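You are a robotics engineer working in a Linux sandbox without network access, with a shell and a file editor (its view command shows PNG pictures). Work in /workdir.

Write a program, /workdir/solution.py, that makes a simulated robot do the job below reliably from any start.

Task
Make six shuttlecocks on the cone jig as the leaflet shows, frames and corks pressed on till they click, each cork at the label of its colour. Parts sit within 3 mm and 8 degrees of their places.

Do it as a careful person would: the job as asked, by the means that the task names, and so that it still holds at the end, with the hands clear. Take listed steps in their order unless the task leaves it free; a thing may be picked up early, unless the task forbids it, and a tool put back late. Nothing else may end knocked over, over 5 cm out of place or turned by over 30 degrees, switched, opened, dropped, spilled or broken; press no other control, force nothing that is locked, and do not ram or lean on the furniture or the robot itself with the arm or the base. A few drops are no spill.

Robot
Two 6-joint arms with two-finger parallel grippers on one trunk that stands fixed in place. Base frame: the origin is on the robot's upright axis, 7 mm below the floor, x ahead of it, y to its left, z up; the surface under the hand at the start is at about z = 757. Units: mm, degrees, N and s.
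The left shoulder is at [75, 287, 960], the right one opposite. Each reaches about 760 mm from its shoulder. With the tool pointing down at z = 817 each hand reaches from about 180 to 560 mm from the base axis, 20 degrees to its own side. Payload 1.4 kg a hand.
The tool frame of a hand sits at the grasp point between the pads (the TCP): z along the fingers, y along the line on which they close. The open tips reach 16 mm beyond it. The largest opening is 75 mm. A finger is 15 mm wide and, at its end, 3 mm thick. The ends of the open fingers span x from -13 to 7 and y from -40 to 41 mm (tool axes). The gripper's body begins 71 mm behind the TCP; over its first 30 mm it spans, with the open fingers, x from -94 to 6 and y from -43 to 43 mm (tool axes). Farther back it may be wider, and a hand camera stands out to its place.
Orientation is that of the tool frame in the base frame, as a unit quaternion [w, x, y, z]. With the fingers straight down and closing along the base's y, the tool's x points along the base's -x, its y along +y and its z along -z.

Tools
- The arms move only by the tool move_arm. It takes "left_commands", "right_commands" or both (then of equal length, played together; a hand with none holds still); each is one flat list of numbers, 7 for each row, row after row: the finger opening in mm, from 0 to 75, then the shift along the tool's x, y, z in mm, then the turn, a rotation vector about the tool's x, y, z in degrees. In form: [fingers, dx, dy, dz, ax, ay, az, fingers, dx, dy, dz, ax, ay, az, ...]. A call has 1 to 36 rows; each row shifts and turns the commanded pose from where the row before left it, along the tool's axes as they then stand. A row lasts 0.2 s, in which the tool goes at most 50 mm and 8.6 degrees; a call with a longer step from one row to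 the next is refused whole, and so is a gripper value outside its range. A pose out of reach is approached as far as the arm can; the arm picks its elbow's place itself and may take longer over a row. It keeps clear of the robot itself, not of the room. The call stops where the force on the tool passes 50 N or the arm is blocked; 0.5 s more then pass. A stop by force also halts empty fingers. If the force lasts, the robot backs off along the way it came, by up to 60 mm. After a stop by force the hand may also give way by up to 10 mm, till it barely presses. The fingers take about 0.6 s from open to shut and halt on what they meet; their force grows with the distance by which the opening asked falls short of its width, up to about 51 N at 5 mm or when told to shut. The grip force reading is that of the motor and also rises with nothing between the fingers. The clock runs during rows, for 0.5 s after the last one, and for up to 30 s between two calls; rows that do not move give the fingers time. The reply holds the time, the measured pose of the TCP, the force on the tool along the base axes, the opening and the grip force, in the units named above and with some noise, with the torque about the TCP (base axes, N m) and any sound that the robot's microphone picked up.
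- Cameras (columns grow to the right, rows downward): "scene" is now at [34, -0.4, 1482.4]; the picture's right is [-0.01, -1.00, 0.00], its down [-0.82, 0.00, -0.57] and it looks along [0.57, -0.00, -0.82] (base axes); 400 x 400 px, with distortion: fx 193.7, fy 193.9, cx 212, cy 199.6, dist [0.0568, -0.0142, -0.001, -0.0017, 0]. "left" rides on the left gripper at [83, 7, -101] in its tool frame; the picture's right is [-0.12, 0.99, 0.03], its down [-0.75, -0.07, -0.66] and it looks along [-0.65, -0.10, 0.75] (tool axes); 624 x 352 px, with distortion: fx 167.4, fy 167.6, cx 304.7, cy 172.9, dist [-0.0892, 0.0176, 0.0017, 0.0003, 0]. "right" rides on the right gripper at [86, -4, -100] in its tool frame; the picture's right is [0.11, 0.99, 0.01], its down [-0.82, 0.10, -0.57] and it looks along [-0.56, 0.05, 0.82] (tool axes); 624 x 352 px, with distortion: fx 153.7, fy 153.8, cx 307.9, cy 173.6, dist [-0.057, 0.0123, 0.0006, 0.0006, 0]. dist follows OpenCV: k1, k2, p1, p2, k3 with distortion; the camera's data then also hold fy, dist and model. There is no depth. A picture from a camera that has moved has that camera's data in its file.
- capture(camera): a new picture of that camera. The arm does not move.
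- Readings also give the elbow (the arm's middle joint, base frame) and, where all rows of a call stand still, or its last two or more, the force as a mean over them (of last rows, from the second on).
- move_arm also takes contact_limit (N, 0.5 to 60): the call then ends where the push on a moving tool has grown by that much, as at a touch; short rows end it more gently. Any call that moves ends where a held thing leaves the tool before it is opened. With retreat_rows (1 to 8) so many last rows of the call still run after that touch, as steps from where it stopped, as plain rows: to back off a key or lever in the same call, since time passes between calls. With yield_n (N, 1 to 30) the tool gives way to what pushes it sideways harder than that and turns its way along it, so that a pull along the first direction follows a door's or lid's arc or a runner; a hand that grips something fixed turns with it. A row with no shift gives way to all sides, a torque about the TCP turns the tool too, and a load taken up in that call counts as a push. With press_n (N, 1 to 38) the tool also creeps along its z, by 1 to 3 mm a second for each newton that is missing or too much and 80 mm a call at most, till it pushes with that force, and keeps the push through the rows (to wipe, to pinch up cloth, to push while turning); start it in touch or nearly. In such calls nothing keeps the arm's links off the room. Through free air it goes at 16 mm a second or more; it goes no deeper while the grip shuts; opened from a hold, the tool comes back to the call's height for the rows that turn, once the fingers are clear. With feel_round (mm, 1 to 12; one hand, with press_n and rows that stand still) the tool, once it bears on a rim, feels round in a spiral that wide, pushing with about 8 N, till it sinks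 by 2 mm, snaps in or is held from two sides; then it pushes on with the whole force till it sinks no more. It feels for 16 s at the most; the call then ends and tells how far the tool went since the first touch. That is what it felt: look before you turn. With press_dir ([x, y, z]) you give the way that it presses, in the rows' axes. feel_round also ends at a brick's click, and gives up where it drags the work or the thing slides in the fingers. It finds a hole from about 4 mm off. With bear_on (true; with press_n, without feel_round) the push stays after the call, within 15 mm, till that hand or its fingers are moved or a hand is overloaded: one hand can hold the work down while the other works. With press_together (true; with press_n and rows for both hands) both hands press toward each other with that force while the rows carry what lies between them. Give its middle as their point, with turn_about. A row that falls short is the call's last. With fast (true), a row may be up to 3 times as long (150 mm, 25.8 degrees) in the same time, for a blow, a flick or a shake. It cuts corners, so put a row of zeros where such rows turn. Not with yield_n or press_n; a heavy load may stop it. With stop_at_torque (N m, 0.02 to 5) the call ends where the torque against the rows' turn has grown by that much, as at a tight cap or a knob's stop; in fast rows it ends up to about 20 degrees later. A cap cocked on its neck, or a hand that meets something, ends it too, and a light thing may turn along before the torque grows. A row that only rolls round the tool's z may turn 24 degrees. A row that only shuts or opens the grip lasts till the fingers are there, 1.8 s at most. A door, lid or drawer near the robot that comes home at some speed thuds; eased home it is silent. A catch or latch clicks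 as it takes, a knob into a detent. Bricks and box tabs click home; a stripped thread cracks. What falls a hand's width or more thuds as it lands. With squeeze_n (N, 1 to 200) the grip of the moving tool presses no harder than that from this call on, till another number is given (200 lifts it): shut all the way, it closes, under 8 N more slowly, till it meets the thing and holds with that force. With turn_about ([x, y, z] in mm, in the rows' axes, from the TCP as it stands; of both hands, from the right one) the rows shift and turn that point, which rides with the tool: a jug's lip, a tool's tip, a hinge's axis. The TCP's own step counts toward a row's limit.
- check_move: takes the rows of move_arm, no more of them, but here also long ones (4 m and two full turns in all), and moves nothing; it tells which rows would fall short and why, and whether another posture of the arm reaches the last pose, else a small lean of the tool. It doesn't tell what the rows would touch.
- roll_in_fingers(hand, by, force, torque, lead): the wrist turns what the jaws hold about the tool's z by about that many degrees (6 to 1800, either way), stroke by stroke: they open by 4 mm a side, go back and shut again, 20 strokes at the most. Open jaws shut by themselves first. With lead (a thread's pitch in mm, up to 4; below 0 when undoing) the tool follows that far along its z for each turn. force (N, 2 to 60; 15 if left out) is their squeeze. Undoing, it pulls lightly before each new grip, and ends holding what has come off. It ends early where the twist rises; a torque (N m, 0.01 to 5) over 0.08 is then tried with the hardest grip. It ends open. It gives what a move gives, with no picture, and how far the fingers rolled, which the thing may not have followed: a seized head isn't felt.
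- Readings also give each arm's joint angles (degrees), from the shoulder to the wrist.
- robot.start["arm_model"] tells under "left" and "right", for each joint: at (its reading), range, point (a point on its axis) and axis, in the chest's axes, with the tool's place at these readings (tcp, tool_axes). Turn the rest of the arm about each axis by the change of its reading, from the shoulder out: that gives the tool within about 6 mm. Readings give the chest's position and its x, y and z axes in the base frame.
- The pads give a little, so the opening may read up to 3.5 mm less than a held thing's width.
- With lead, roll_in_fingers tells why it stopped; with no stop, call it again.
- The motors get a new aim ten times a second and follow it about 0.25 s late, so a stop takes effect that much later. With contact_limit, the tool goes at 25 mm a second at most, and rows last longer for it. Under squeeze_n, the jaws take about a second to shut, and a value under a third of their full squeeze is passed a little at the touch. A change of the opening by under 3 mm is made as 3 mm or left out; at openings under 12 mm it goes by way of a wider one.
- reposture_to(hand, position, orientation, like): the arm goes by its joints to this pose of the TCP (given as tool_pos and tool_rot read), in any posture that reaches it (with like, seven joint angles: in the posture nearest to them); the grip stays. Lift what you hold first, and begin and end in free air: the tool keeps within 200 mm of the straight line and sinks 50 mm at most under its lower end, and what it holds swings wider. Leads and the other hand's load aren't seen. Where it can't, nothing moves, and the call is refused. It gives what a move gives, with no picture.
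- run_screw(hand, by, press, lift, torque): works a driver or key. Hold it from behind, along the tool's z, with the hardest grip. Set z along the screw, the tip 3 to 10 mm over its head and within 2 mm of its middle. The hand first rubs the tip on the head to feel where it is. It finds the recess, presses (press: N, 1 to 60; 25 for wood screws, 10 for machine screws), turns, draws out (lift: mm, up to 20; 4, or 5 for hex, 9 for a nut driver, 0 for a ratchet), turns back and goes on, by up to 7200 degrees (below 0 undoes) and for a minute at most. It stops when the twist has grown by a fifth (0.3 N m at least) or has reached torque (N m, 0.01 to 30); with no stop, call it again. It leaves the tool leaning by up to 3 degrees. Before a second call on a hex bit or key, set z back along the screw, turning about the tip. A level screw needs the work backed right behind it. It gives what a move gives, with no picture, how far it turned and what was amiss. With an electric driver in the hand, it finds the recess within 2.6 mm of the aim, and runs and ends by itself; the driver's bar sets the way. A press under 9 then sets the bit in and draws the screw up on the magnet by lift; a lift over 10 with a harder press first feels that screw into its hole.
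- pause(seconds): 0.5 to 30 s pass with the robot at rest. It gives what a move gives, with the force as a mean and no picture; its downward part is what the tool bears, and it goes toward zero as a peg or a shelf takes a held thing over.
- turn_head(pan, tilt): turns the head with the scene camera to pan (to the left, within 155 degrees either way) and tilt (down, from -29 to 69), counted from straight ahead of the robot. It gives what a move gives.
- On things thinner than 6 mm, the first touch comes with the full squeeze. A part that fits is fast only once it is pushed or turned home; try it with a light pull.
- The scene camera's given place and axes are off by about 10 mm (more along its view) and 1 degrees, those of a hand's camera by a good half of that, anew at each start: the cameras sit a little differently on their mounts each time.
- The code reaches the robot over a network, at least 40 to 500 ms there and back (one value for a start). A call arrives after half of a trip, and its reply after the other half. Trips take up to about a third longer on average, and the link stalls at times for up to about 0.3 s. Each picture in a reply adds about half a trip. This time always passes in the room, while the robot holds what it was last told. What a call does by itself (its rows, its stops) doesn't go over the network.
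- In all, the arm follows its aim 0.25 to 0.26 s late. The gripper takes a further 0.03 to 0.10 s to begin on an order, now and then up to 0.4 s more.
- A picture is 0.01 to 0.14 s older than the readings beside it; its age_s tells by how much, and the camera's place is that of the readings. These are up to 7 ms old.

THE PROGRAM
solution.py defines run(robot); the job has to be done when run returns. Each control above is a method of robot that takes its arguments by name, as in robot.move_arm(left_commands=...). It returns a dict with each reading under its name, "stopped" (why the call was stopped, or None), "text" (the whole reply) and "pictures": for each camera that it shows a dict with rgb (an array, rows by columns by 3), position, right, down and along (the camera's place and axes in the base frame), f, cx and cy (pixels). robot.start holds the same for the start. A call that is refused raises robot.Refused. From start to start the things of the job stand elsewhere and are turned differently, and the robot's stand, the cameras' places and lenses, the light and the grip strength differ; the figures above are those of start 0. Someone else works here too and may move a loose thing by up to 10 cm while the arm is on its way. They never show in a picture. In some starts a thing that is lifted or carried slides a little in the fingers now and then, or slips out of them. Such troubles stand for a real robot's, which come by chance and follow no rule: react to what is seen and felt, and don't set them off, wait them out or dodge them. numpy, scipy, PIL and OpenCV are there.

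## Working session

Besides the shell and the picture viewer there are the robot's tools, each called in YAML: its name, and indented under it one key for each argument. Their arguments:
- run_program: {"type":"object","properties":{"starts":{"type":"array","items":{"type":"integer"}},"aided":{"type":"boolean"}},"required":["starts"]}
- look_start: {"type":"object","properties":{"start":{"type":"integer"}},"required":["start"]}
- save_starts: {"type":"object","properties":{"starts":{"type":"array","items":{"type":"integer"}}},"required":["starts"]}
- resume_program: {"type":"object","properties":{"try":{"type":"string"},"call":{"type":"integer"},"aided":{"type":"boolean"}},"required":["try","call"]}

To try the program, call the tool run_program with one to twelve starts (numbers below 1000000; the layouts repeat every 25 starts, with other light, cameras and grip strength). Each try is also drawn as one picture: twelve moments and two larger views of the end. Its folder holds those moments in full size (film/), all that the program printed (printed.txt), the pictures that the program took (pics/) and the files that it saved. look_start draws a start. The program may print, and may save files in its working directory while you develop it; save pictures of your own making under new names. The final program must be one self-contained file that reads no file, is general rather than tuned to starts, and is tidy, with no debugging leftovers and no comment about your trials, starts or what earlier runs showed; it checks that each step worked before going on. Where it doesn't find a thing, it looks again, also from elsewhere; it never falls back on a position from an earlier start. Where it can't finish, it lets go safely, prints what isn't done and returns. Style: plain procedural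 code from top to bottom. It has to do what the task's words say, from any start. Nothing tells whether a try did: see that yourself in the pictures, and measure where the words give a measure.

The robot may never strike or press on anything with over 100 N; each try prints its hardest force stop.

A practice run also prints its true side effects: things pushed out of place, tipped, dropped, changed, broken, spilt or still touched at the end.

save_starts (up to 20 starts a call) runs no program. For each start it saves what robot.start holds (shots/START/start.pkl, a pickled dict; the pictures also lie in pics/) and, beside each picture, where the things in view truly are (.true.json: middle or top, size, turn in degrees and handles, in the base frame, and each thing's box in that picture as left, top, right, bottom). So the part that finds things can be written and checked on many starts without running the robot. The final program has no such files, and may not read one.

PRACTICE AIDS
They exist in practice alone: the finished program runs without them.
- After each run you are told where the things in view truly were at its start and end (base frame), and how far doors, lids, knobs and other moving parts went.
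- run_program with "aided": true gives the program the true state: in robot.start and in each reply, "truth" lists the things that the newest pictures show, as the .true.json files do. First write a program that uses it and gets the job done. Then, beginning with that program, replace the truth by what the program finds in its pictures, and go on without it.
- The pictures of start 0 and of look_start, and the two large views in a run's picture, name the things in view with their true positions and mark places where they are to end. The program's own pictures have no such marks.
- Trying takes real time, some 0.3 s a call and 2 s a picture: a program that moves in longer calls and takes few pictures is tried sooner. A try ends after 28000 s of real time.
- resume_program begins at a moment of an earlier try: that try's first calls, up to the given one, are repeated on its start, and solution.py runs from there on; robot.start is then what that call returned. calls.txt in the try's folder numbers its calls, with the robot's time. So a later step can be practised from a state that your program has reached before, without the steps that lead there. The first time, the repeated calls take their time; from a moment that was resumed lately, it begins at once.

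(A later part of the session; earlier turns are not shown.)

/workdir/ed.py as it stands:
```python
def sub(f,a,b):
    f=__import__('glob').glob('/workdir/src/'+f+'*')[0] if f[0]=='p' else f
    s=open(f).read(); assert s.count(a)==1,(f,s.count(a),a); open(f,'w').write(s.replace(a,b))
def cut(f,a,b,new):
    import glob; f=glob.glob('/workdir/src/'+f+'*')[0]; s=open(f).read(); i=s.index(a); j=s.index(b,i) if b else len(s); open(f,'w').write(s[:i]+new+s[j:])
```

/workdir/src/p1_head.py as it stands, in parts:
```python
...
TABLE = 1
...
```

```bash
cd /workdir && cat src/p5_scene.py src/p6_move.py src/p7_plan.py
```

```text
# ---------------------------------------------------------------- overview from the head camera

def table_points(view, height):
    """For every pixel, the point at this height over the table that it shows."""
    eye, axes = camera_pose(S.x, view)
    ways = view.lens.rays @ axes.T
    return eye[:2] + ways[..., :2] * (height - eye[2]) / np.minimum(ways[..., 2:], -.01)


def split_table(view):
    """Masks of the bare green table and of its whole top, and the table's colour."""
    x, y = np.moveaxis(table_points(view, 0.), -1, 0)
    smooth = blur(view.rgb, .8) + 1
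    colour = np.median(smooth[(x > 280) & (x < 700) & (y > -550) & (y < 350)], 0)
    greenness = np.log(smooth[..., 1] ** 2 / smooth[..., 0] / smooth[..., 2])
    bare = (greenness > .55 * np.log(colour[1] ** 2 / colour[0] / colour[2])) & (smooth[..., 1] > .2 * colour[1])
    blobs, _ = ndimage.label(ndimage.binary_opening(bare, iterations=2))
    largest = blobs == np.argmax(np.bincount(blobs.ravel())[1:]) + 1
    top = np.zeros(bare.shape, np.uint8)
    cv2.fillConvexPoly(top, cv2.convexHull(cv2.findNonZero(largest.astype(np.uint8))), 1)
    return bare & (top > 0), top > 0, colour


def find_jig(view):
    """Finds the dark plate on the table and enters its place, turn and scale in the map."""
    bare, top, colour = split_table(view)
    dark = top & ~bare & (blur(view.rgb[..., 1], .8) < .8 * colour[1])
    dark = ndimage.binary_fill_holes(ndimage.binary_closing(ndimage.binary_opening(dark), iterations=2))
    blobs, count = ndimage.label(dark)
    points, best = table_points(view, PLATE_TOP), .5
    for blob in range(1, count + 1):
        corners = cv2.boxPoints(cv2.minAreaRect(points[blobs == blob].astype(np.float32)))
        short, long = sorted((corners[1] - corners[0], corners[2] - corners[1]), key=length)
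        sizes = np.array([length(short), length(long)]) / (2 * PLATE_HALF) + 1e-6
        if np.abs(np.log(sizes)).sum() < best:
            best = np.abs(np.log(sizes)).sum()
            turn = -np.arctan(long[0] / (long[1] + 1e-9))
            S.x[SCALE] = np.clip(sizes[1], .88, 1.12)
            S.x[JIG] = np.r_[corners.mean(0) - rot([0, 0, turn])[:2, :2] @ PLATE_MIDDLE, turn]
    return best < .5


def leaflet_mask(view, bare, top, colour):
    pale = top & ~bare & (blur(view.rgb[..., 0], .6) > 1.25 * colour[0])
    blobs, count = ndimage.label(ndimage.binary_opening(ndimage.binary_fill_holes(pale), np.ones((3, 25))))
    if not count:
        return None
    return blobs == np.argmax(np.bincount(blobs.ravel())[1:]) + 1


def find_surroundings(view):
    """Notes the table's edge, the wall along its left side, and the standing leaflet's foot line."""
    bare, top, colour = split_table(view)
    points = table_points(view, 0.)
    S.table_edge = cv2.convexHull(points[top].astype(np.float32))
    edge = np.array([points[row, np.argmax(top[row])] for row in range(len(top)) if top[row].any()])
    edge = edge[(edge[:, 0] > 330) & (edge[:, 0] < 750)]
    S.wall = np.polyfit(edge[:, 0], edge[:, 1], 1)
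    sheet = leaflet_mask(view, bare, top, colour)
    if sheet is not None:
        columns = np.flatnonzero(sheet.any(0))
        foot = points[len(sheet) - 1 - np.argmax(sheet[::-1, columns], 0), columns]
        pairs = [(a, b) for a in foot[::4] for b in foot[::4] if a[1] - b[1] > 150]
        if pairs:
            on_line = max((np.abs((foot - a) @ unit((b - a)[::-1] * [1, -1])) < 7 for a, b in pairs), key=np.sum)
            line = np.polyfit(foot[on_line, 1], foot[on_line, 0], 1)
            middle = (foot[on_line, 1].min() + foot[on_line, 1].max()) / 2
            S.leaflet = np.array([np.polyval(line, middle), middle, 0]), rot([0, 0, -np.arctan(line[0])])


def whiteness(view):
    """How much paler than the bare table each pixel is; zero off the table and on the fixtures."""
    bare, top, colour = split_table(view)
    red = view.rgb[..., 0]
    ground = blur(red * bare, 5) / (blur(bare.astype(np.float32), 5) + 1e-3)
    ratio = colour[0] / colour[1]
    greyness = cv2.dilate(blur(red - ratio * view.rgb[..., 1], .8), disc_kernel(1)) / (1 - ratio)
    pale = np.minimum(red - ground, 1.5 * greyness) / np.sqrt(np.maximum(ground, 10) * colour[0])
    free = cv2.erode(top.astype(np.uint8), disc_kernel(1))
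    eye, axes = camera_pose(S.x, view)
    plate = [on_jig(S.x, np.r_[PLATE_MIDDLE + PLATE_HALF * [a, b], PLATE_TOP]) for a in (-1, 1) for b in (-1, 1)]
    hide(free, pixel(view.lens, (plate - eye) @ axes), 0)
    for mark in landmarks():
        if mark.seat:
            hide(free, outline(view.lens, mark.shape, (mark_places(S.x, [mark])[0] - eye) @ axes, axes.T), 1)
    if S.leaflet:
        sheet = np.array([[z * np.tan(LEAFLET_LEAN), y * LEAFLET_HALF_WIDTH * S.x[SCALE], z] for y in (-1, 1) for z in (0, 290)])
        hide(free, pixel(view.lens, (S.leaflet[0] + sheet @ S.leaflet[1].T - eye) @ axes), 1)
    return (np.maximum(pale, 0) * free).astype(np.float32)


def spot_parts(view, pale):
    """Explains the pale blobs of a picture as standing parts; gives (likeness, kind, place)."""
    eye, axes = camera_pose(S.x, view)
    pale, spotted = pale.copy(), []
    for _ in range(40):
        _, peak, _, uv = cv2.minMaxLoc(blur(pale, 2.5))
        if peak < .12:
            break
        padded, options = cv2.copyMakeBorder(pale, 6, 6, 6, 6, cv2.BORDER_CONSTANT), []
        for kind in KINDS:
            shape = shape_of(kind)
            centre = (np.r_[on_level(view, uv, HEIGHT[kind] / 2)[:2], MARK[kind] * S.x[SCALE]] - eye) @ axes
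            rows, columns = window(view.lens, outline(view.lens, shape, centre, axes.T), 3)
            model = template(draw(shape, view.lens.rays[rows, columns], centre, axes.T))
            area = padded[rows.start:rows.stop + 12, columns.start:columns.stop + 12]
            _, likeness, _, shift = cv2.minMaxLoc(cv2.matchTemplate(area, model, cv2.TM_CCOEFF_NORMED))
            gain = cv2.matchTemplate(area, model, cv2.TM_CCORR)[shift[1], shift[0]] / length(model)
            shift = np.array(shift) - 6
            place = on_level(view, pixel(view.lens, centre) + shift, MARK[kind] * S.x[SCALE])
            options.append((gain * likeness, likeness, kind, place, outline(view.lens, shape, centre, axes.T) + shift))
        _, likeness, kind, place, pixels = max(options, key=lambda option: option[0])
        spotted.append((likeness, kind, place))
        hide(pale, pixels, 1)
        cv2.circle(pale, uv, 2, 0, -1)
    return sorted(spotted, key=lambda spot: -spot[0])


def enter(part, place, sigma):
    """Enters a part in the map as standing at this place."""
    part.state, part.misses = 'standing', 0
    S.x[part.spot] = place[:2]
    loosen(part.spot, sigma)


# ---------------------------------------------------------------- moving

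def command(hand, aims, step=40., **options):
    """Leads the commanded pose through aims in the base frame; tells whether it got there."""
    rows = []
    place, axes = S.aim[hand]
    for goal, goal_axes in aims:
        count = int(max(length(goal - place) / step, np.degrees(length(turn_of(axes.T @ goal_axes))) / 8)) + 1
        for left in range(count, 0, -1):
            shift = np.round((goal - place) @ axes / left, 1)  # the robot rounds rows like this
            turn = np.round(np.degrees(turn_of(axes.T @ goal_axes)) / left, 2)
            rows.append([S.opening[hand], *shift, *turn])
            place, axes = place + axes @ shift, axes @ rot(np.radians(turn))
    S.aim[hand] = place, axes
    for first in range(0, len(rows), 36):
        numbers = np.ravel(rows[first:first + 36]).tolist()
        S.reply = S.robot.move_arm(**{hand + '_commands': numbers}, **options)
        S.clicks += any(sound in S.reply['text'].partition('heard')[2] for sound in ('snap', 'click'))
        if S.reply['stopped'] or 'out of reach' in S.reply['text']:
            S.aim[hand] = read_pose(hand, S.reply)
            return False
    return True


def shiver(hand, q, count=14):
    """A dying shake about the joint angles q, which takes the friction's slack out of the joints."""
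    return [forward(hand, q + SHIVER * (-1) ** i * share) for i, share in enumerate(np.linspace(1, 0, count))]


def move(hand, *poses, step=40., fine=False):
    """Moves through poses in the table frame, in free air."""
    aims = [as_read(hand, *pose) for pose in poses]
    arrived = command(hand, aims + (shiver(hand, inverse(hand, *aims[-1])[0]) if fine else aims[-1:]), step)
    if fine:
        (place, axes), (read_place, read_axes) = S.aim[hand], read_pose(hand, S.reply)
        gain = np.clip(length(read_place - place) / 8, .4, 1)
        S.aim[hand] = place + gain * (read_place - place), rot(gain * turn_of(read_axes @ axes.T)) @ axes
    return arrived


def glide(hand, way):
    """Aims that shift the tool on a straight line, each joint led by what its friction holds back."""
    place, axes = S.aim[hand]
    shares = np.linspace(0, 1, int(length(way) / 2.5) + 2)
    angles = np.array([inverse(hand, place + share * way, axes)[0] for share in shares])
    lead = FRICTION * np.tanh((angles[1] - angles[0]) / np.radians(.05))
    return [forward(hand, q + lead) for q in angles[1:]]


def strain(hand, q, point, force):
    """How far each soft joint has to be commanded past q to exert a force at a point of the tool."""
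    place, axes = forward(hand, q)
    return force @ jacobian(hand, q, place + axes @ point)[:3] / STIFFNESS


def touch_down(hand, pose, point):
    """Lowers the tool toward a pose till a point of it rests lightly on what is there."""
    q = joints_for(hand, *pose)[0]
    command(hand, glide(hand, forward(hand, q)[0] - S.aim[hand][0]) + shiver(hand, q + strain(hand, q, point, -1.1 * UP), 10))


def set_opening(hand, opening, **options):
    S.opening[hand] = float(opening)
    command(hand, [S.aim[hand]] * 3, **options)


# ---------------------------------------------------------------- planning

def raised(pose, height):
    return pose[0] + height * UP, pose[1]


def tilt_of(axes):
    return np.degrees(np.arctan2(-axes[2, 0], -axes[2, 2]))


def yaw_of(axes):
    return np.degrees(np.arctan2(-axes[0, 1], axes[1, 1]))


def stack_top(seat):
    if not seat.level:
        return PLATE_TOP + MARK['cone']
    return SEATED[KINDS[seat.level - 1]] + HEIGHT[KINDS[seat.level - 1]]


def posts(ignore=()):
    """What stands on the table and the jig, as rows of x, y, foot radius, top radius, height."""
    rows = [[*S.x[part.spot], RADIUS[part.kind], max(.62 * RADIUS[part.kind], 11.), HEIGHT[part.kind]]
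            for part in standing_parts() if not any(part is other for other in ignore)]
    rows += [[*seat_place(S.x, seat, 0.)[:2], 35., 18., stack_top(seat)] for seat in S.seats
             if not any(seat is other for other in ignore)]
    return np.array(rows) * np.r_[1, 1, [S.x[SCALE]] * 3]


def room_around(points, ignore=()):
    """How far points are from the parts, the jig, the leaflet, the wall and the robot's deck."""
    x, y, z = points.T
    px, py, foot, top, height = posts(ignore).T[..., None]
    beside = np.hypot(x - px, y - py) - foot + (foot - top) * np.clip(z / height, 0, 1)
    gaps = [np.hypot(np.maximum(beside, 0), np.maximum(z - height, 0)).min(0)]
    on_plate = (points - on_jig(S.x, np.r_[PLATE_MIDDLE, 0])) @ rot([0, 0, S.x[JIG][2]])
    gaps.append((np.abs(on_plate) - np.r_[PLATE_HALF, PLATE_TOP] * S.x[SCALE]).max(1))
    gaps.append(np.polyval(S.wall, x) + 25 - y)
    gaps.append(np.maximum(x - 160, z - 100))
    if S.leaflet:
        behind, along, _ = ((points - S.leaflet[0]) @ S.leaflet[1]).T
        gaps.append(np.max([z * np.sin(LEAFLET_LEAN) - behind * np.cos(LEAFLET_LEAN), behind - 220,
                            np.abs(along) - LEAFLET_HALF_WIDTH * S.x[SCALE]], 0) - 4)
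    return np.min(gaps, 0)


def camera_ball(hand):
    place, axes = mount_of(hand, S.x[ARM[hand]][MOUNT])
    return np.r_[place - 6 * axes[:, 2], 12.]


def hand_balls(hand, opening):
    """Balls that stand for the gripper and its camera: x, y, z in the tool frame, and radius."""
    finger = [(0, 1.5, 12, 2), (3, 4, -12, 4), (-28, 2, -12, 3), (-50, 3, -39, 3), (-4, 15, -52, 10)]
    body = [(x, 43, z, 2) for x in (-94, -44, 6) for z in (-71, -110, -160)]
    half = np.vstack([np.add(finger, [0, opening / 2, 0, 0]), body])
    camera = camera_ball(hand)
    return np.vstack([half, half * [1, -1, 1, 1], [(6, 0, -71, 2), (45, 0, -120, 12)],
                      camera + np.outer([-8, 0, 8], [0, 1, 0, 0])])


def clearance(hand, pose, opening, ignore=()):
    balls = hand_balls(hand, opening)
    return (room_around(pose[0] + balls[:, :3] @ pose[1].T, ignore) - balls[:, 3]).min()


def grip_pose(hand, kind, foot, tilt, yaw):
    """The tool's pose for holding an upright part; higher if the camera would meet the table."""
    axes = tool_axes(yaw, tilt)
    ahead = np.interp(tilt, [0, 10, 20, 32, 45, 55], [7, 5, 3, 1.5, .3, -.5])
    tips = foot + TIP_HEIGHT[kind] * S.x[SCALE] * UP - ahead * rot([0, 0, np.radians(yaw)])[:, 0]
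    pose = tips - axes @ TIP_CORNER, axes
    return raised(pose, np.clip(-camera_height(hand, pose), 0, TIP_RISE[kind] * S.x[SCALE]))


def camera_height(hand, pose):
    ball = camera_ball(hand)
    return pose[0][2] + pose[1][2] @ ball[:3] - ball[3]


def best_yaw(hand, kind, foot, tilt, ignore):
    """The cost and the yaw of the best way to hold a part here with this tilt."""
    best = np.inf, 0.
    for swing in (0, 15, -15, 30, -30, 50, -50, 70, -70):
        cost = abs(swing) * (.03 + tilt / 300)
        if cost >= best[0]:
            break
        yaw = bearing(hand, foot) + swing
        pose = grip_pose(hand, kind, foot, tilt, yaw)
        spare = min(spare_reach(hand, *raised(pose, height)) for height in (0, 20))
        if spare < 2:
            if spare > -100 and not swing:
                break
            continue
        room = clearance(hand, pose, OPEN_WIDTH[kind] * S.x[SCALE], ignore)
        if room > 4 and camera_height(hand, pose) > -4:
            best = min(best, (cost + .7 * max(16 - room, 0) + .5 * max(16 - spare, 0), yaw))
    return best


def ways_to(kind, foot, ignore, most_tilt=90.):
    """For each hand and tilt that can hold a part here: the cost and the yaw."""
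    ways = {}
    for hand in HANDS:
        distance = length((foot - shoulder(hand))[:2])
        for tilt in TILTS:
            if tilt <= most_tilt and distance < 520 + 4.5 * tilt:
                cost, yaw = best_yaw(hand, kind, foot, tilt, ignore)
                if cost < np.inf:
                    ways[hand, tilt] = cost + (tilt - 14) ** 2 / 60, yaw
    return ways


def ways_to_part(part):
    return ways_to(part.kind, part_place(S.x, part), [part])


def ways_to_seat(seat):
    kind = KINDS[seat.level]
    ways = ways_to(kind, seat_place(S.x, seat, SEATED[kind]), [seat], 52.)
    least = min((tilt for _, tilt in ways), default=0)
    return {key: way for key, way in ways.items() if key[1] <= max(32, least + 4)}


def suits(part, seat):
    return part.kind != 'cork' or colour_of(part.hue) == colour_of(S.label_hues[seat.column])


def choose(parts, seats):
    """Shares the parts out to the seats; gives the first part, its seat, and the ways to both."""
    picks, drops = [ways_to_part(part) for part in parts], [ways_to_seat(seat) for seat in seats]
    costs = np.full((len(parts), len(seats)), 1e4)
    for i, j in np.ndindex(costs.shape):
        if suits(parts[i], seats[j]):
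            direct = [picks[i][key][0] + drops[j][key][0] for key in picks[i] if key in drops[j]]
            costs[i, j] = min(direct + [60. if picks[i] else 300.]) + 100 * (parts[i].failures + seats[j].failures)
    i, j = min(zip(*linear_sum_assignment(costs)), key=lambda pair: costs[pair] - seats[pair[1]].row)
    return (parts[i], seats[j], picks[i], drops[j]) if costs[i, j] < 1e4 else None


def free_spot(hand, tilt, part, taker):
    """A bare place where this hand can set a part down and the taker can get it easily."""
    grid = np.array([[x, y, 5.] for x in range(260, 620, 20) for y in range(-420, 361, 20)
                     if cv2.pointPolygonTest(S.table_edge, (x, y), True) > RADIUS[part.kind] + 35])
    room = room_around(grid, [part]) - RADIUS[part.kind]
    awkward = sum(np.maximum(np.abs(np.linalg.norm((grid - shoulder(who))[:, :2], axis=1) - 400) - 70, 0)
                  for who in (hand, taker))
    costs = awkward / 8 + np.maximum(60 - room, 0) / 4 + np.linalg.norm(grid[:, :2] - S.x[part.spot], axis=1) / 60
    options = []
    for index in [index for index in np.argsort(costs) if room[index] > 15][:120]:
        if options and costs[index] > min(options)[0]:
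            break
        foot = grid[index] * [1, 1, 0]
        cost, yaw = best_yaw(hand, part.kind, foot, tilt, [part])
        cost += min(best_yaw(taker, part.kind, foot, lean, [part])[0] for lean in (20, 32))
        options.append((costs[index] + cost, index, yaw))
    cost, index, yaw = min(options, default=(np.inf, 0, 0))
    return (grid[index] * [1, 1, 0], yaw) if cost < np.inf else None


def aloft(hand, place, yaw, tilt):
    """A pose over a place, high enough to pass over everything and leaning as its reach needs."""
    for lean in np.arange(tilt, tilt + 45, 3):
        axes = tool_axes(yaw, lean)
        below = max(18., -camera_height(hand, (np.zeros(3), axes)), -axes[2] @ S.held.foot if S.held else 0)
        pose = np.r_[place[:2], max(place[2], posts()[:, 4].max() + below + 22)], axes
        if spare_reach(hand, *pose) > 4:
            return pose
        if lean > max(tilt, 30):
            place = place + 10 * unit(np.r_[(shoulder(hand) - place)[:2], 0])
    return pose


def route(hand, goal):
    """Poses that lead up, over everything and round the leaflet, and down to the goal."""
    def polar(pose):
        swing = bearing(hand, pose[0])
        return np.array([length((pose[0] - shoulder(hand))[:2]), swing, pose[0][2],
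                         (yaw_of(pose[1]) - swing + 180) % 360 - 180, tilt_of(pose[1])])

    start, end = polar(tool_pose(hand)), polar(goal)
    count = int(max(np.abs(end - start) / [35, 4, 35, 6, 6])) + 2
    poses = []
    for index, (radius, swing, height, yaw, tilt) in enumerate(np.linspace(start, end, count)):
        for back in range(0, 200 if 0 < index < count - 1 else 1, 15):
            place = shoulder(hand) * [1, 1, 0] + rot([0, 0, np.radians(swing)]) @ [radius - back, 0, height]
            pose = aloft(hand, place, swing + yaw, tilt)
            if clearance(hand, pose, 60.) > 12 or radius - back < 350:
                break
        poses.append(pose)
    return poses + [goal]
```

```bash
cd /workdir && cat src/p8_job.py; cat b.sh; cat xr.py; cat dev.py; cat nn.sh n.sh
```

```text
# ---------------------------------------------------------------- looking around

def park(hand):
    if S.busy == hand:
        place = np.array([260., 320. if hand == 'left' else -400., 310.])
        move(hand, *route(hand, (place, tool_axes(bearing(hand, place), 25.))))
        S.busy = None


def travel(hand, goal, fine=True):
    """Takes a hand over the table to a pose, with the other one out of its way."""
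    if S.busy not in (None, hand):
        park(S.busy)
    S.busy = hand
    return move(hand, *route(hand, goal), fine=fine)


def look(hand):
    """Takes a picture with a hand's camera and brings the map and the held part up to date."""
    view = capture(hand)
    free = free_pixels(view)
    if S.held:
        follow_held(view, free)
    return observe(view, free)


def held_in_camera(hand):
    """The held part's shape, and its centre and axes in the frame of the hand's camera."""
    held, (place, axes) = S.held, mount_of(hand, S.x[ARM[hand]][MOUNT])
    mark = held.foot + MARK[held.part.kind] * S.x[SCALE] * held.axes[:, 2]
    return shape_of(held.part.kind), (mark - place) @ axes, axes.T @ held.axes


def follow_held(view, free):
    """Notes how far the held part has slid along the fingers, and masks it in the picture."""
    held, outward = S.held, mount_of(view.camera, S.x[ARM[view.camera]][MOUNT])[1][2]
    slide = max(np.arange(-3, 10, .25), key=lambda slide: (
        likeness_to(held.imprint, view, (held.slid + slide) * outward) - max(.02 * slide, -.08 * slide)))
    if abs(slide) > .6:
        say('SLID', slide)
        held.slid += slide
        held.foot[2] += slide
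    hide(free, outline(view.lens, *held_in_camera(view.camera)))


def measure_held(hand):
    """Corrects the place of a part that has just been gripped, and notes how it looks there."""
    view, held = capture(hand), S.held
    shape, centre, axes = held_in_camera(hand)
    match = fit(view, free_pixels(view), shape, centre, axes, 2)
    if match and match.score > .15 and length(match.centre - centre) < 3:
        spread = axes @ np.diag([1., .5, .3]) ** 2 @ axes.T
        noise = .2 ** 2 * np.eye(3) + np.outer(centre, centre)
        change = spread @ np.linalg.solve(spread + noise, match.centre - centre)
        held.foot += mount_of(hand, S.x[ARM[hand]][MOUNT])[1] @ change
        say('  held', match.score, change @ axes)
    else:
        say('HELD UNFIT', match and match.score, match and (match.centre - centre) @ axes)
    held.imprint = take_imprint(view, *held_in_camera(hand))


def overview():
    """Looks for the lost parts with the head camera, both arms out of its view."""
    park(S.busy or 'left')
    view = capture('scene')
    observe(view)
    x_low, x_high, y_low = 170, 860, -680
    spots = [spot for spot in spot_parts(view, whiteness(view))
             if spot[0] > .55 and x_low < spot[2][0] < x_high and spot[2][1] > y_low]
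    for part in standing_parts():
        near = [spot for spot in spots if length(spot[2][:2] - S.x[part.spot]) < 14]
        spots = [spot for spot in spots if not any(spot is other for other in near)]
        if not near:
            part.state = 'lost'
    for kind in KINDS:
        lost = [part for part in S.parts if part.kind == kind and part.state == 'lost']
        for part, spot in zip(lost, [spot for spot in spots if spot[1] == kind]):
            enter(part, spot[2], 30.)
            part.hue = np.zeros(3)
    observe(view)
    return view


def survey():
    """Maps the table from the head, then from each hand, which also measures the arms' errors."""
    for hand in HANDS:
        place = np.array([260., 320. if hand == 'left' else -400., 310.])
        move(hand, (place, tool_axes(bearing(hand, place), 25.)))
    for pan, tilt in ((0, 58), (8, 52), (-8, 62)):
        S.reply = S.robot.turn_head(pan=pan, tilt=tilt)
        view = capture('scene')
        if find_jig(view):
            break
    else:
        return False
    find_surroundings(view)
    overview()
    for hand in HANDS:
        views, S.busy = [], hand
        for x, y, z, tilt, swing in ((400, 250, 210, 10, -15), (420, 100, 170, 10, 0),
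                                     (330, 150, 130, 20, 25), (430, 300, 130, 5, -20)):
            place = np.array([x, y * SIDE[hand], z], float)
            move(hand, (place, tool_axes(bearing(hand, place) + swing * SIDE[hand], tilt)))
            views.append(capture(hand))
        S.x[ARM[hand]][MOUNT] = find_mount(hand, views)
        for hand_view in views:
            observe(hand_view)
        park(hand)
    find_surroundings(view)
    overview()
    return True


# ---------------------------------------------------------------- handling the parts

def off_by(hand, pose):
    return tool_pose(hand)[0] - pose[0]


def holding(hand):
    return S.reply[hand + '_opening'] > .6 * S.held.width


def sees(hand, part):
    return any(mark.part is part for mark in look(hand))


def visit(hand, part, tilt, yaw):
    """Brings the open hand over a part; tells whether the part is still there."""
    S.opening[hand] = OPEN_WIDTH['crown'] * S.x[SCALE]
    pose = grip_pose(hand, part.kind, part_place(S.x, part), tilt, yaw)
    height = max(35., HEIGHT[part.kind] + 45 - camera_height(hand, pose))
    back = rot([0, 0, np.radians(bearing(hand, pose[0]))])[:, 0] * (spare_reach(hand, *raised(pose, height)) < 5)
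    travel(hand, (pose[0] + height * UP - 12 * back, pose[1]))
    S.P[part.spot, part.spot] += 4 * np.eye(2)
    if sees(hand, part):
        return True
    loosen(part.spot, 8.)
    if not sees(hand, part):
        part.state = 'lost'
    return part.state == 'standing'


def pick(hand, part, tilt, yaw):
    """Grips a standing part and lifts it a little; tells whether the hand has it."""
    def grip():
        return grip_pose(hand, kind, part_place(S.x, part), tilt, yaw)

    kind, scale, colour = part.kind, S.x[SCALE], colour_of(part.hue)
    if not visit(hand, part, tilt, yaw) or colour_of(part.hue) != colour:
        return False
    S.opening[hand] = OPEN_WIDTH[kind] * scale
    for _ in range(4):
        move(hand, raised(grip(), 20. if kind == 'cork' else 13.), step=10., fine=True)
        look(hand)
        if part.misses > 1:
            part.state = 'lost'
            return False
        if not part.misses and length(off_by(hand, grip())[:2]) < 1.5:
            break
    rests = kind != 'crown' and camera_height(hand, grip()) > 1
    if rests:
        touch_down(hand, raised(grip(), -1.), TIP_CORNER)
    else:
        command(hand, glide(hand, as_read(hand, *grip())[0] - S.aim[hand][0]) + [as_read(hand, *grip())])
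        for _ in range(3):
            if abs(off_by(hand, grip())[2]) > 1.5:
                move(hand, grip(), fine=True)
    off, (place, axes) = off_by(hand, grip()), tool_pose(hand)
    say('pick', kind, hand, tilt, part_place(S.x, part)[:2], 'off', off)
    if off[2] < 3:
        set_opening(hand, 0.)
    width = S.reply[hand + '_opening']
    if abs(width - GRIP_WIDTH[kind] * scale) > 2.5:
        say('BAD WIDTH', width)
        set_opening(hand, OPEN_WIDTH[kind] * scale)
        move(hand, raised(grip(), 35.), step=10.)
        loosen(part.spot, 5.)
        part.failures += 1
        return False
    foot = (part_place(S.x, part) - place + rests * off[2] * UP) @ axes * [1, 0, 1]
    part.state = 'held'
    S.held = SimpleNamespace(part=part, width=width, foot=foot, slid=0.,
                             axes=axes.T @ rot([0, 0, np.radians(yaw_of(axes))]))
    measure_held(hand)
    move(hand, raised((place, axes), 25.), step=10.)
    return True


def carry_pose(foot, yaw):
    """The tool's pose that has the held part upright with its foot at a place."""
    axes = rot([0, 0, np.radians(yaw)]) @ S.held.axes.T
    return foot - axes @ S.held.foot, axes


def let_go(hand):
    """Opens the hand and rises straight off the part."""
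    kind, S.held = S.held.part.kind, None
    set_opening(hand, max(OPEN_WIDTH[kind], 36.) * S.x[SCALE])
    pose = tool_pose(hand)
    move(hand, raised(pose, 18.), aloft(hand, pose[0] + 35 * UP, yaw_of(pose[1]), tilt_of(pose[1])), step=12.)


def lose_held(hand):
    say('LOST', S.held.part.kind, S.reply['stopped'])
    S.held.part.state = 'lost'
    let_go(hand)


def set_down(hand, foot, yaw):
    """Stands the held part on the table."""
    part = S.held.part
    travel(hand, carry_pose(foot + 25 * UP, yaw))
    if not holding(hand):
        return lose_held(hand)
    look(hand)
    move(hand, carry_pose(foot + 9 * UP, yaw), step=10., fine=True)
    touch_down(hand, carry_pose(foot - UP, yaw), S.held.foot)
    place, axes = tool_pose(hand)
    enter(part, place + axes @ S.held.foot, 3.)
    let_go(hand)
    say('set down', foot, sees(hand, part))


def insert(hand, seat, yaw):
    """Lowers the held part onto its seat, trying places around it until the part sinks in."""
    def home():
        return carry_pose(seat_place(S.x, seat, SEATED[kind]), yaw)

    kind = S.held.part.kind
    perched, entered = PERCHED[kind] * S.x[SCALE], ENTERED[kind] * S.x[SCALE]
    travel(hand, raised(home(), 44. if kind == 'crown' else 24.))
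    S.clicks = 0
    for ahead, left in PECKS:
        if not holding(hand):
            return False
        look(hand)
        aside = rot([0, 0, np.radians(yaw)]) @ [ahead, left, 0]
        for _ in range(3):
            move(hand, (home()[0] + aside + (perched + 4.5) * UP, home()[1]), step=8., fine=True)
            look(hand)
            if length((off_by(hand, home()) - aside)[:2]) < .9:
                break
        a = off_by(hand, home())
        touch_down(hand, (home()[0] + aside + (perched - 2) * UP, home()[1]), S.held.foot)
        say('  peck', PECKS.index((ahead, left)), a @ rot([0, 0, np.radians(yaw)]), off_by(hand, home()) @ rot([0, 0, np.radians(yaw)]))
        if holding(hand) and (S.clicks or off_by(hand, home())[2] < (perched + entered) / 2):
            return True
    return False


def press(hand):
    """Pushes the held part straight down, harder and harder; tells whether it clicked."""
    q, start = read_joints(hand, S.reply), tool_pose(hand)
    down = strain(hand, q, S.held.foot, -UP)
    outward = strain(hand, q, S.held.foot, rot([0, 0, q[0]])[:, 0])
    for force in PRESS_FORCES:
        lean = max(force * down[3] - WRIST_STRAIN, 0) / -outward[3]
        pushed = command(hand, [forward(hand, q + force * down + lean * outward)] * 3, step=12.)
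        if not pushed or S.clicks > 0 or length(off_by(hand, start)) > 7 + .6 * force:
            break
    say('  press', force, S.clicks > 0, off_by(hand, start), S.reply.get(hand + '_mean force'), lean, S.reply['stopped'])
    if pushed:
        command(hand, [forward(hand, q + share * (force * down + lean * outward)) for share in (.75, .5, .25, 0, 0)])
    return S.clicks > 0


def fit_part(hand, seat, yaw):
    """Puts the held part on a seat and presses it home."""
    part = S.held.part
    for _ in range(3):
        if insert(hand, seat, yaw) and (part.kind == 'crown' or press(hand)):
            part.state = 'fitted'
            seat.level += 1
            let_go(hand)
            say('fitted', part.kind, seat.row, seat.column, [round(m.fit.score, 2) for m in look(hand) if m.seat is seat])
            return
        if not holding(hand):
            return lose_held(hand)
    seat.failures += 1
    set_down(hand, *(free_spot(hand, tilt_of(tool_pose(hand)[1]), part, hand) or (part_place(S.x, part), yaw)))


def relay(part, picks, taker):
    """Moves a part to a place from which the taker can fit it."""
    for hand, tilt in sorted(picks, key=picks.get)[:4]:
        spot = free_spot(hand, tilt, part, taker)
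        if spot:
            if pick(hand, part, tilt, picks[hand, tilt][1]):
                set_down(hand, *spot)
            return
    part.failures += 1


def work_step():
    """Does the next piece of work in the leaflet's order; tells whether there was any."""
    seats = [seat for seat in S.seats if seat.level < len(KINDS) and seat.failures < 3]
    if not seats:
        return False
    level = min(seat.level for seat in seats)
    seats = [seat for seat in seats if seat.level == level]
    if any(part.state == 'lost' and part.failures < 2 or part.state == 'standing' and part.misses > 4 for part in S.parts):
        say('OVERVIEW', [(part.kind, part.state, part.misses, S.x[part.spot]) for part in S.parts if part.state == 'lost' or part.misses > 4])
        for part in S.parts:
            part.failures += .5 * (part.state == 'lost')
        overview()
        for part in S.parts:
            part.misses = 0
    parts = [part for part in standing_parts() if part.kind == KINDS[level] and part.failures < 4]
    for part in parts:
        if part.kind == 'cork' and not colour_of(part.hue):
            picks = ways_to_part(part)
            part.failures += .5
            if picks:
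                hand, tilt = min(picks, key=picks.get)
                visit(hand, part, tilt, picks[hand, tilt][1])
                return True
    choice = choose(parts, seats) if parts else None
    if not choice:
        for seat in seats:
            seat.failures += 1
        return True
    part, seat, picks, drops = choice
    direct = {key: picks[key][0] + drops[key][0] for key in picks if key in drops}
    if direct:
        hand, tilt = min(direct, key=direct.get)
        if pick(hand, part, tilt, picks[hand, tilt][1]):
            fit_part(hand, seat, drops[hand, tilt][1])
    elif drops:
        relay(part, picks, min(drops, key=drops.get)[0])
    else:
        seat.failures += 1
    return True


def run(robot):
    begin(robot)
    if not survey():
        print('Not done: the cone jig was not found.')
        return
    for _ in range(90):
        if not work_step():
            break
    park(S.busy or 'left')
    for seat in S.seats:
        if seat.level < len(KINDS):
            print('Not done: the %s cone at the %s label lacks: %s.' % (
                'far' if seat.row > 0 else 'near', colour_of(S.label_hues[seat.column]), ', '.join(KINDS[seat.level:])))
#!/bin/bash
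cd /workdir; cat src/p*.py dev.py "$@" > solution.py; python3 -c "import solution"
run = harness(run)
# ---------------------------------------------------------------- development harness
import pickle, traceback, time
np.set_printoptions(suppress=True, linewidth=200, precision=1)
class Rec:
    def __init__(s, robot):
        s.robot, s.start, s.Refused, s.log, s.truth = robot, robot.start, robot.Refused, [], None
        s.note('start', {}, robot.start)
    def note(s, name, kw, r):
        d = dict(r); d['pictures'] = {c: {k: v for k, v in p.items() if k != 'rgb'} for c, p in (r.get('pictures') or {}).items()}
        if r.get('truth'): s.truth = r['truth']
        s.log.append((name, kw, d))
        if r.get('stopped'): say('STOP', r['stopped'][:70])
        if name == 'move_arm' and 'out of reach' in r['text']: say('REACH')
        heard = r.get('text', '').partition('heard')[2][:30].split('\n')[0]
        if heard and 'snap' not in heard: say('HEARD', heard)
    def __getattr__(s, name):
        def call(**kw):
            r = getattr(s.robot, name)(**kw); s.note(name, kw, r); return r
        return call
NOTES, SNAPS = [], {}
def say(*a):
    NOTES.append('[%d] ' % (len(S.robot.log) - 1) + ' '.join('%.2f' % v if isinstance(v, (float, np.floating)) else str(v) for v in a))
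_capture = capture
def capture(camera):
    view = _capture(camera)
    SNAPS[len(S.robot.log) - 1] = pickle.dumps({k: v for k, v in vars(S).items() if k not in ('robot', 'lens')})
    return view
def harness(main):
    def run(robot):
        rec = Rec(robot); t0 = time.time()
        try: main(rec)
        except Exception: NOTES.append(traceback.format_exc()); print(NOTES[-1][-600:])
        say('END', time.time() - t0, time.process_time())
        pickle.dump(rec.log, open('log.pkl', 'wb')); pickle.dump(SNAPS, open('snaps.pkl', 'wb')); open('notes.txt', 'w').write('\n'.join(NOTES) + '\n')
    return run
#!/bin/bash
# unusual notes only
/workdir/n.sh $1 | sed "s/[][,()']//g; s/  */ /g" | grep -vE '^[0-9]+ (peck 0|fitted|pick|press [0-9.]+ True|set down)' | cut -c1-${2:-130}
#!/bin/bash
sed 's/array//g; s/np.float64//g; s/\.0\b//g; s/  */ /g' /workdir/runs/$1*/notes.txt | cut -c1-${2:-220}
```

```bash
cd /workdir && python3 - <<'E'
from ed import sub
sub('p4', "        if i in own:\n            new_eye", "        if i in own or i == TABLE:\n            new_eye")
E
./b.sh xr.py; cat t33.py; ls runs | tail -20; for s in 0 2 4 7; do timeout 280 python3 t33.py 016_start$s | tail -3; done
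```

```text
# re-filter a recorded aided run with the present code; error of the predicted and updated TCP against the true camera poses
import os; os.environ['OMP_NUM_THREADS']=os.environ['OPENBLAS_NUM_THREADS']='1'
exec(open('/workdir/tr.py').read().split("if __name__")[0]); cv2.setNumThreads(1); np.set_printoptions(precision=2)
say=lambda *a:None
for n in sys.argv[1:]:
    L,SN=load_run(n); P=picfiles(n,L); D=pickle.load(open(f'ds/{n}.pkl','rb')); T={r['i']:r for r in D['rows'] if len(r['fits'])>=4}; todo=sorted(P)
    def nxt(camera):
        global cur; cur=i=todo.pop(0); d=dict(L[i][2]); assert L[i][1]['camera']==camera
        S.reply=next(L[j][2] for j in range(i,-1,-1) if L[j][0]!='capture'); d['pictures']={camera:dict(d['pictures'][camera],rgb=cv2.imread(P[i])[...,::-1])}; return d
    rb=SimpleNamespace(start=L[0][2],capture=nxt,turn_head=lambda **k:S.reply); move=lambda *a,**k:True; park=lambda h:None
    begin(rb); survey(); E=[]; miss=0
    while todo:
        i=todo[0]; h=L[i][1]['camera']; old=pickle.loads(SN[i])
        for s,o in zip(S.seats,old['seats']): s.level=o.level
        if h=='scene': overview(); continue
        if old['held']:
            p=min([p for p in S.parts if p.kind==old['held'].part.kind],key=lambda p:length(S.x[p.spot]-old['x'][old['held'].part.spot])); p.state='fitted'
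            if i not in T: todo.pop(0); continue
        elif len(todo)>1 and pickle.loads(SN[todo[1]])['held']: todo.pop(0); continue
        v=capture(h); free=free_pixels(v); S.held=old['held']
        if S.held: hide(free,outline(v.lens,*held_in_camera(h)))
        def err():
            r=T[i]; pl,ax=mount_of(h,S.x[ARM[h]][MOUNT]); t=r['eye']-r['ax']@ax.T@pl; t=rot([0,0,S.x[JIG][2]-D['jig'][2]])@(t-np.r_[D['jig'][:2],0])*S.x[0]/D['sc']+np.r_[S.x[JIG][:2],0]
            return length(tool_pose(h)[0]-t)
        a=err() if i in T else 0; observe(v,free); S.held=None
        if i in T: E.append((a,err(),i))
    E=np.array(E); print(n,'before',np.percentile(E[:,0],[50,90,100]),'after',np.percentile(E[:,1],[50,90,100]),int(E[E[:,1].argmax(),2]),'scale %.3f %.3f table %.1f %.1f'%(S.x[0],D['sc'],S.x[1],D['z0']),flush=True)
008_start0
009_start0
009_start4
009_start6
010_start0
011_start4
012_start6
013_start0
013_start4
014_start6
015_start1
015_start6
016_start0
016_start1
016_start2
016_start3
016_start4
016_start5
016_start7
016_start8
016_start0 before [0.92 1.84 3.17] after [0.63 1.52 2.36] 502 scale 0.992 0.998 table 758.1 756.8
016_start2 before [1.07 2.18 4.19] after [0.78 1.36 2.58] 296 scale 1.053 1.057 table 751.3 748.8
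016_start4 before [0.92 2.24 5.22] after [0.6  1.49 3.09] 321 scale 0.942 0.941 table 751.7 749.9
016_start7 before [1.07 2.88 5.36] after [0.77 1.55 4.42] 328 scale 0.955 0.955 table 745.6 746.9
```

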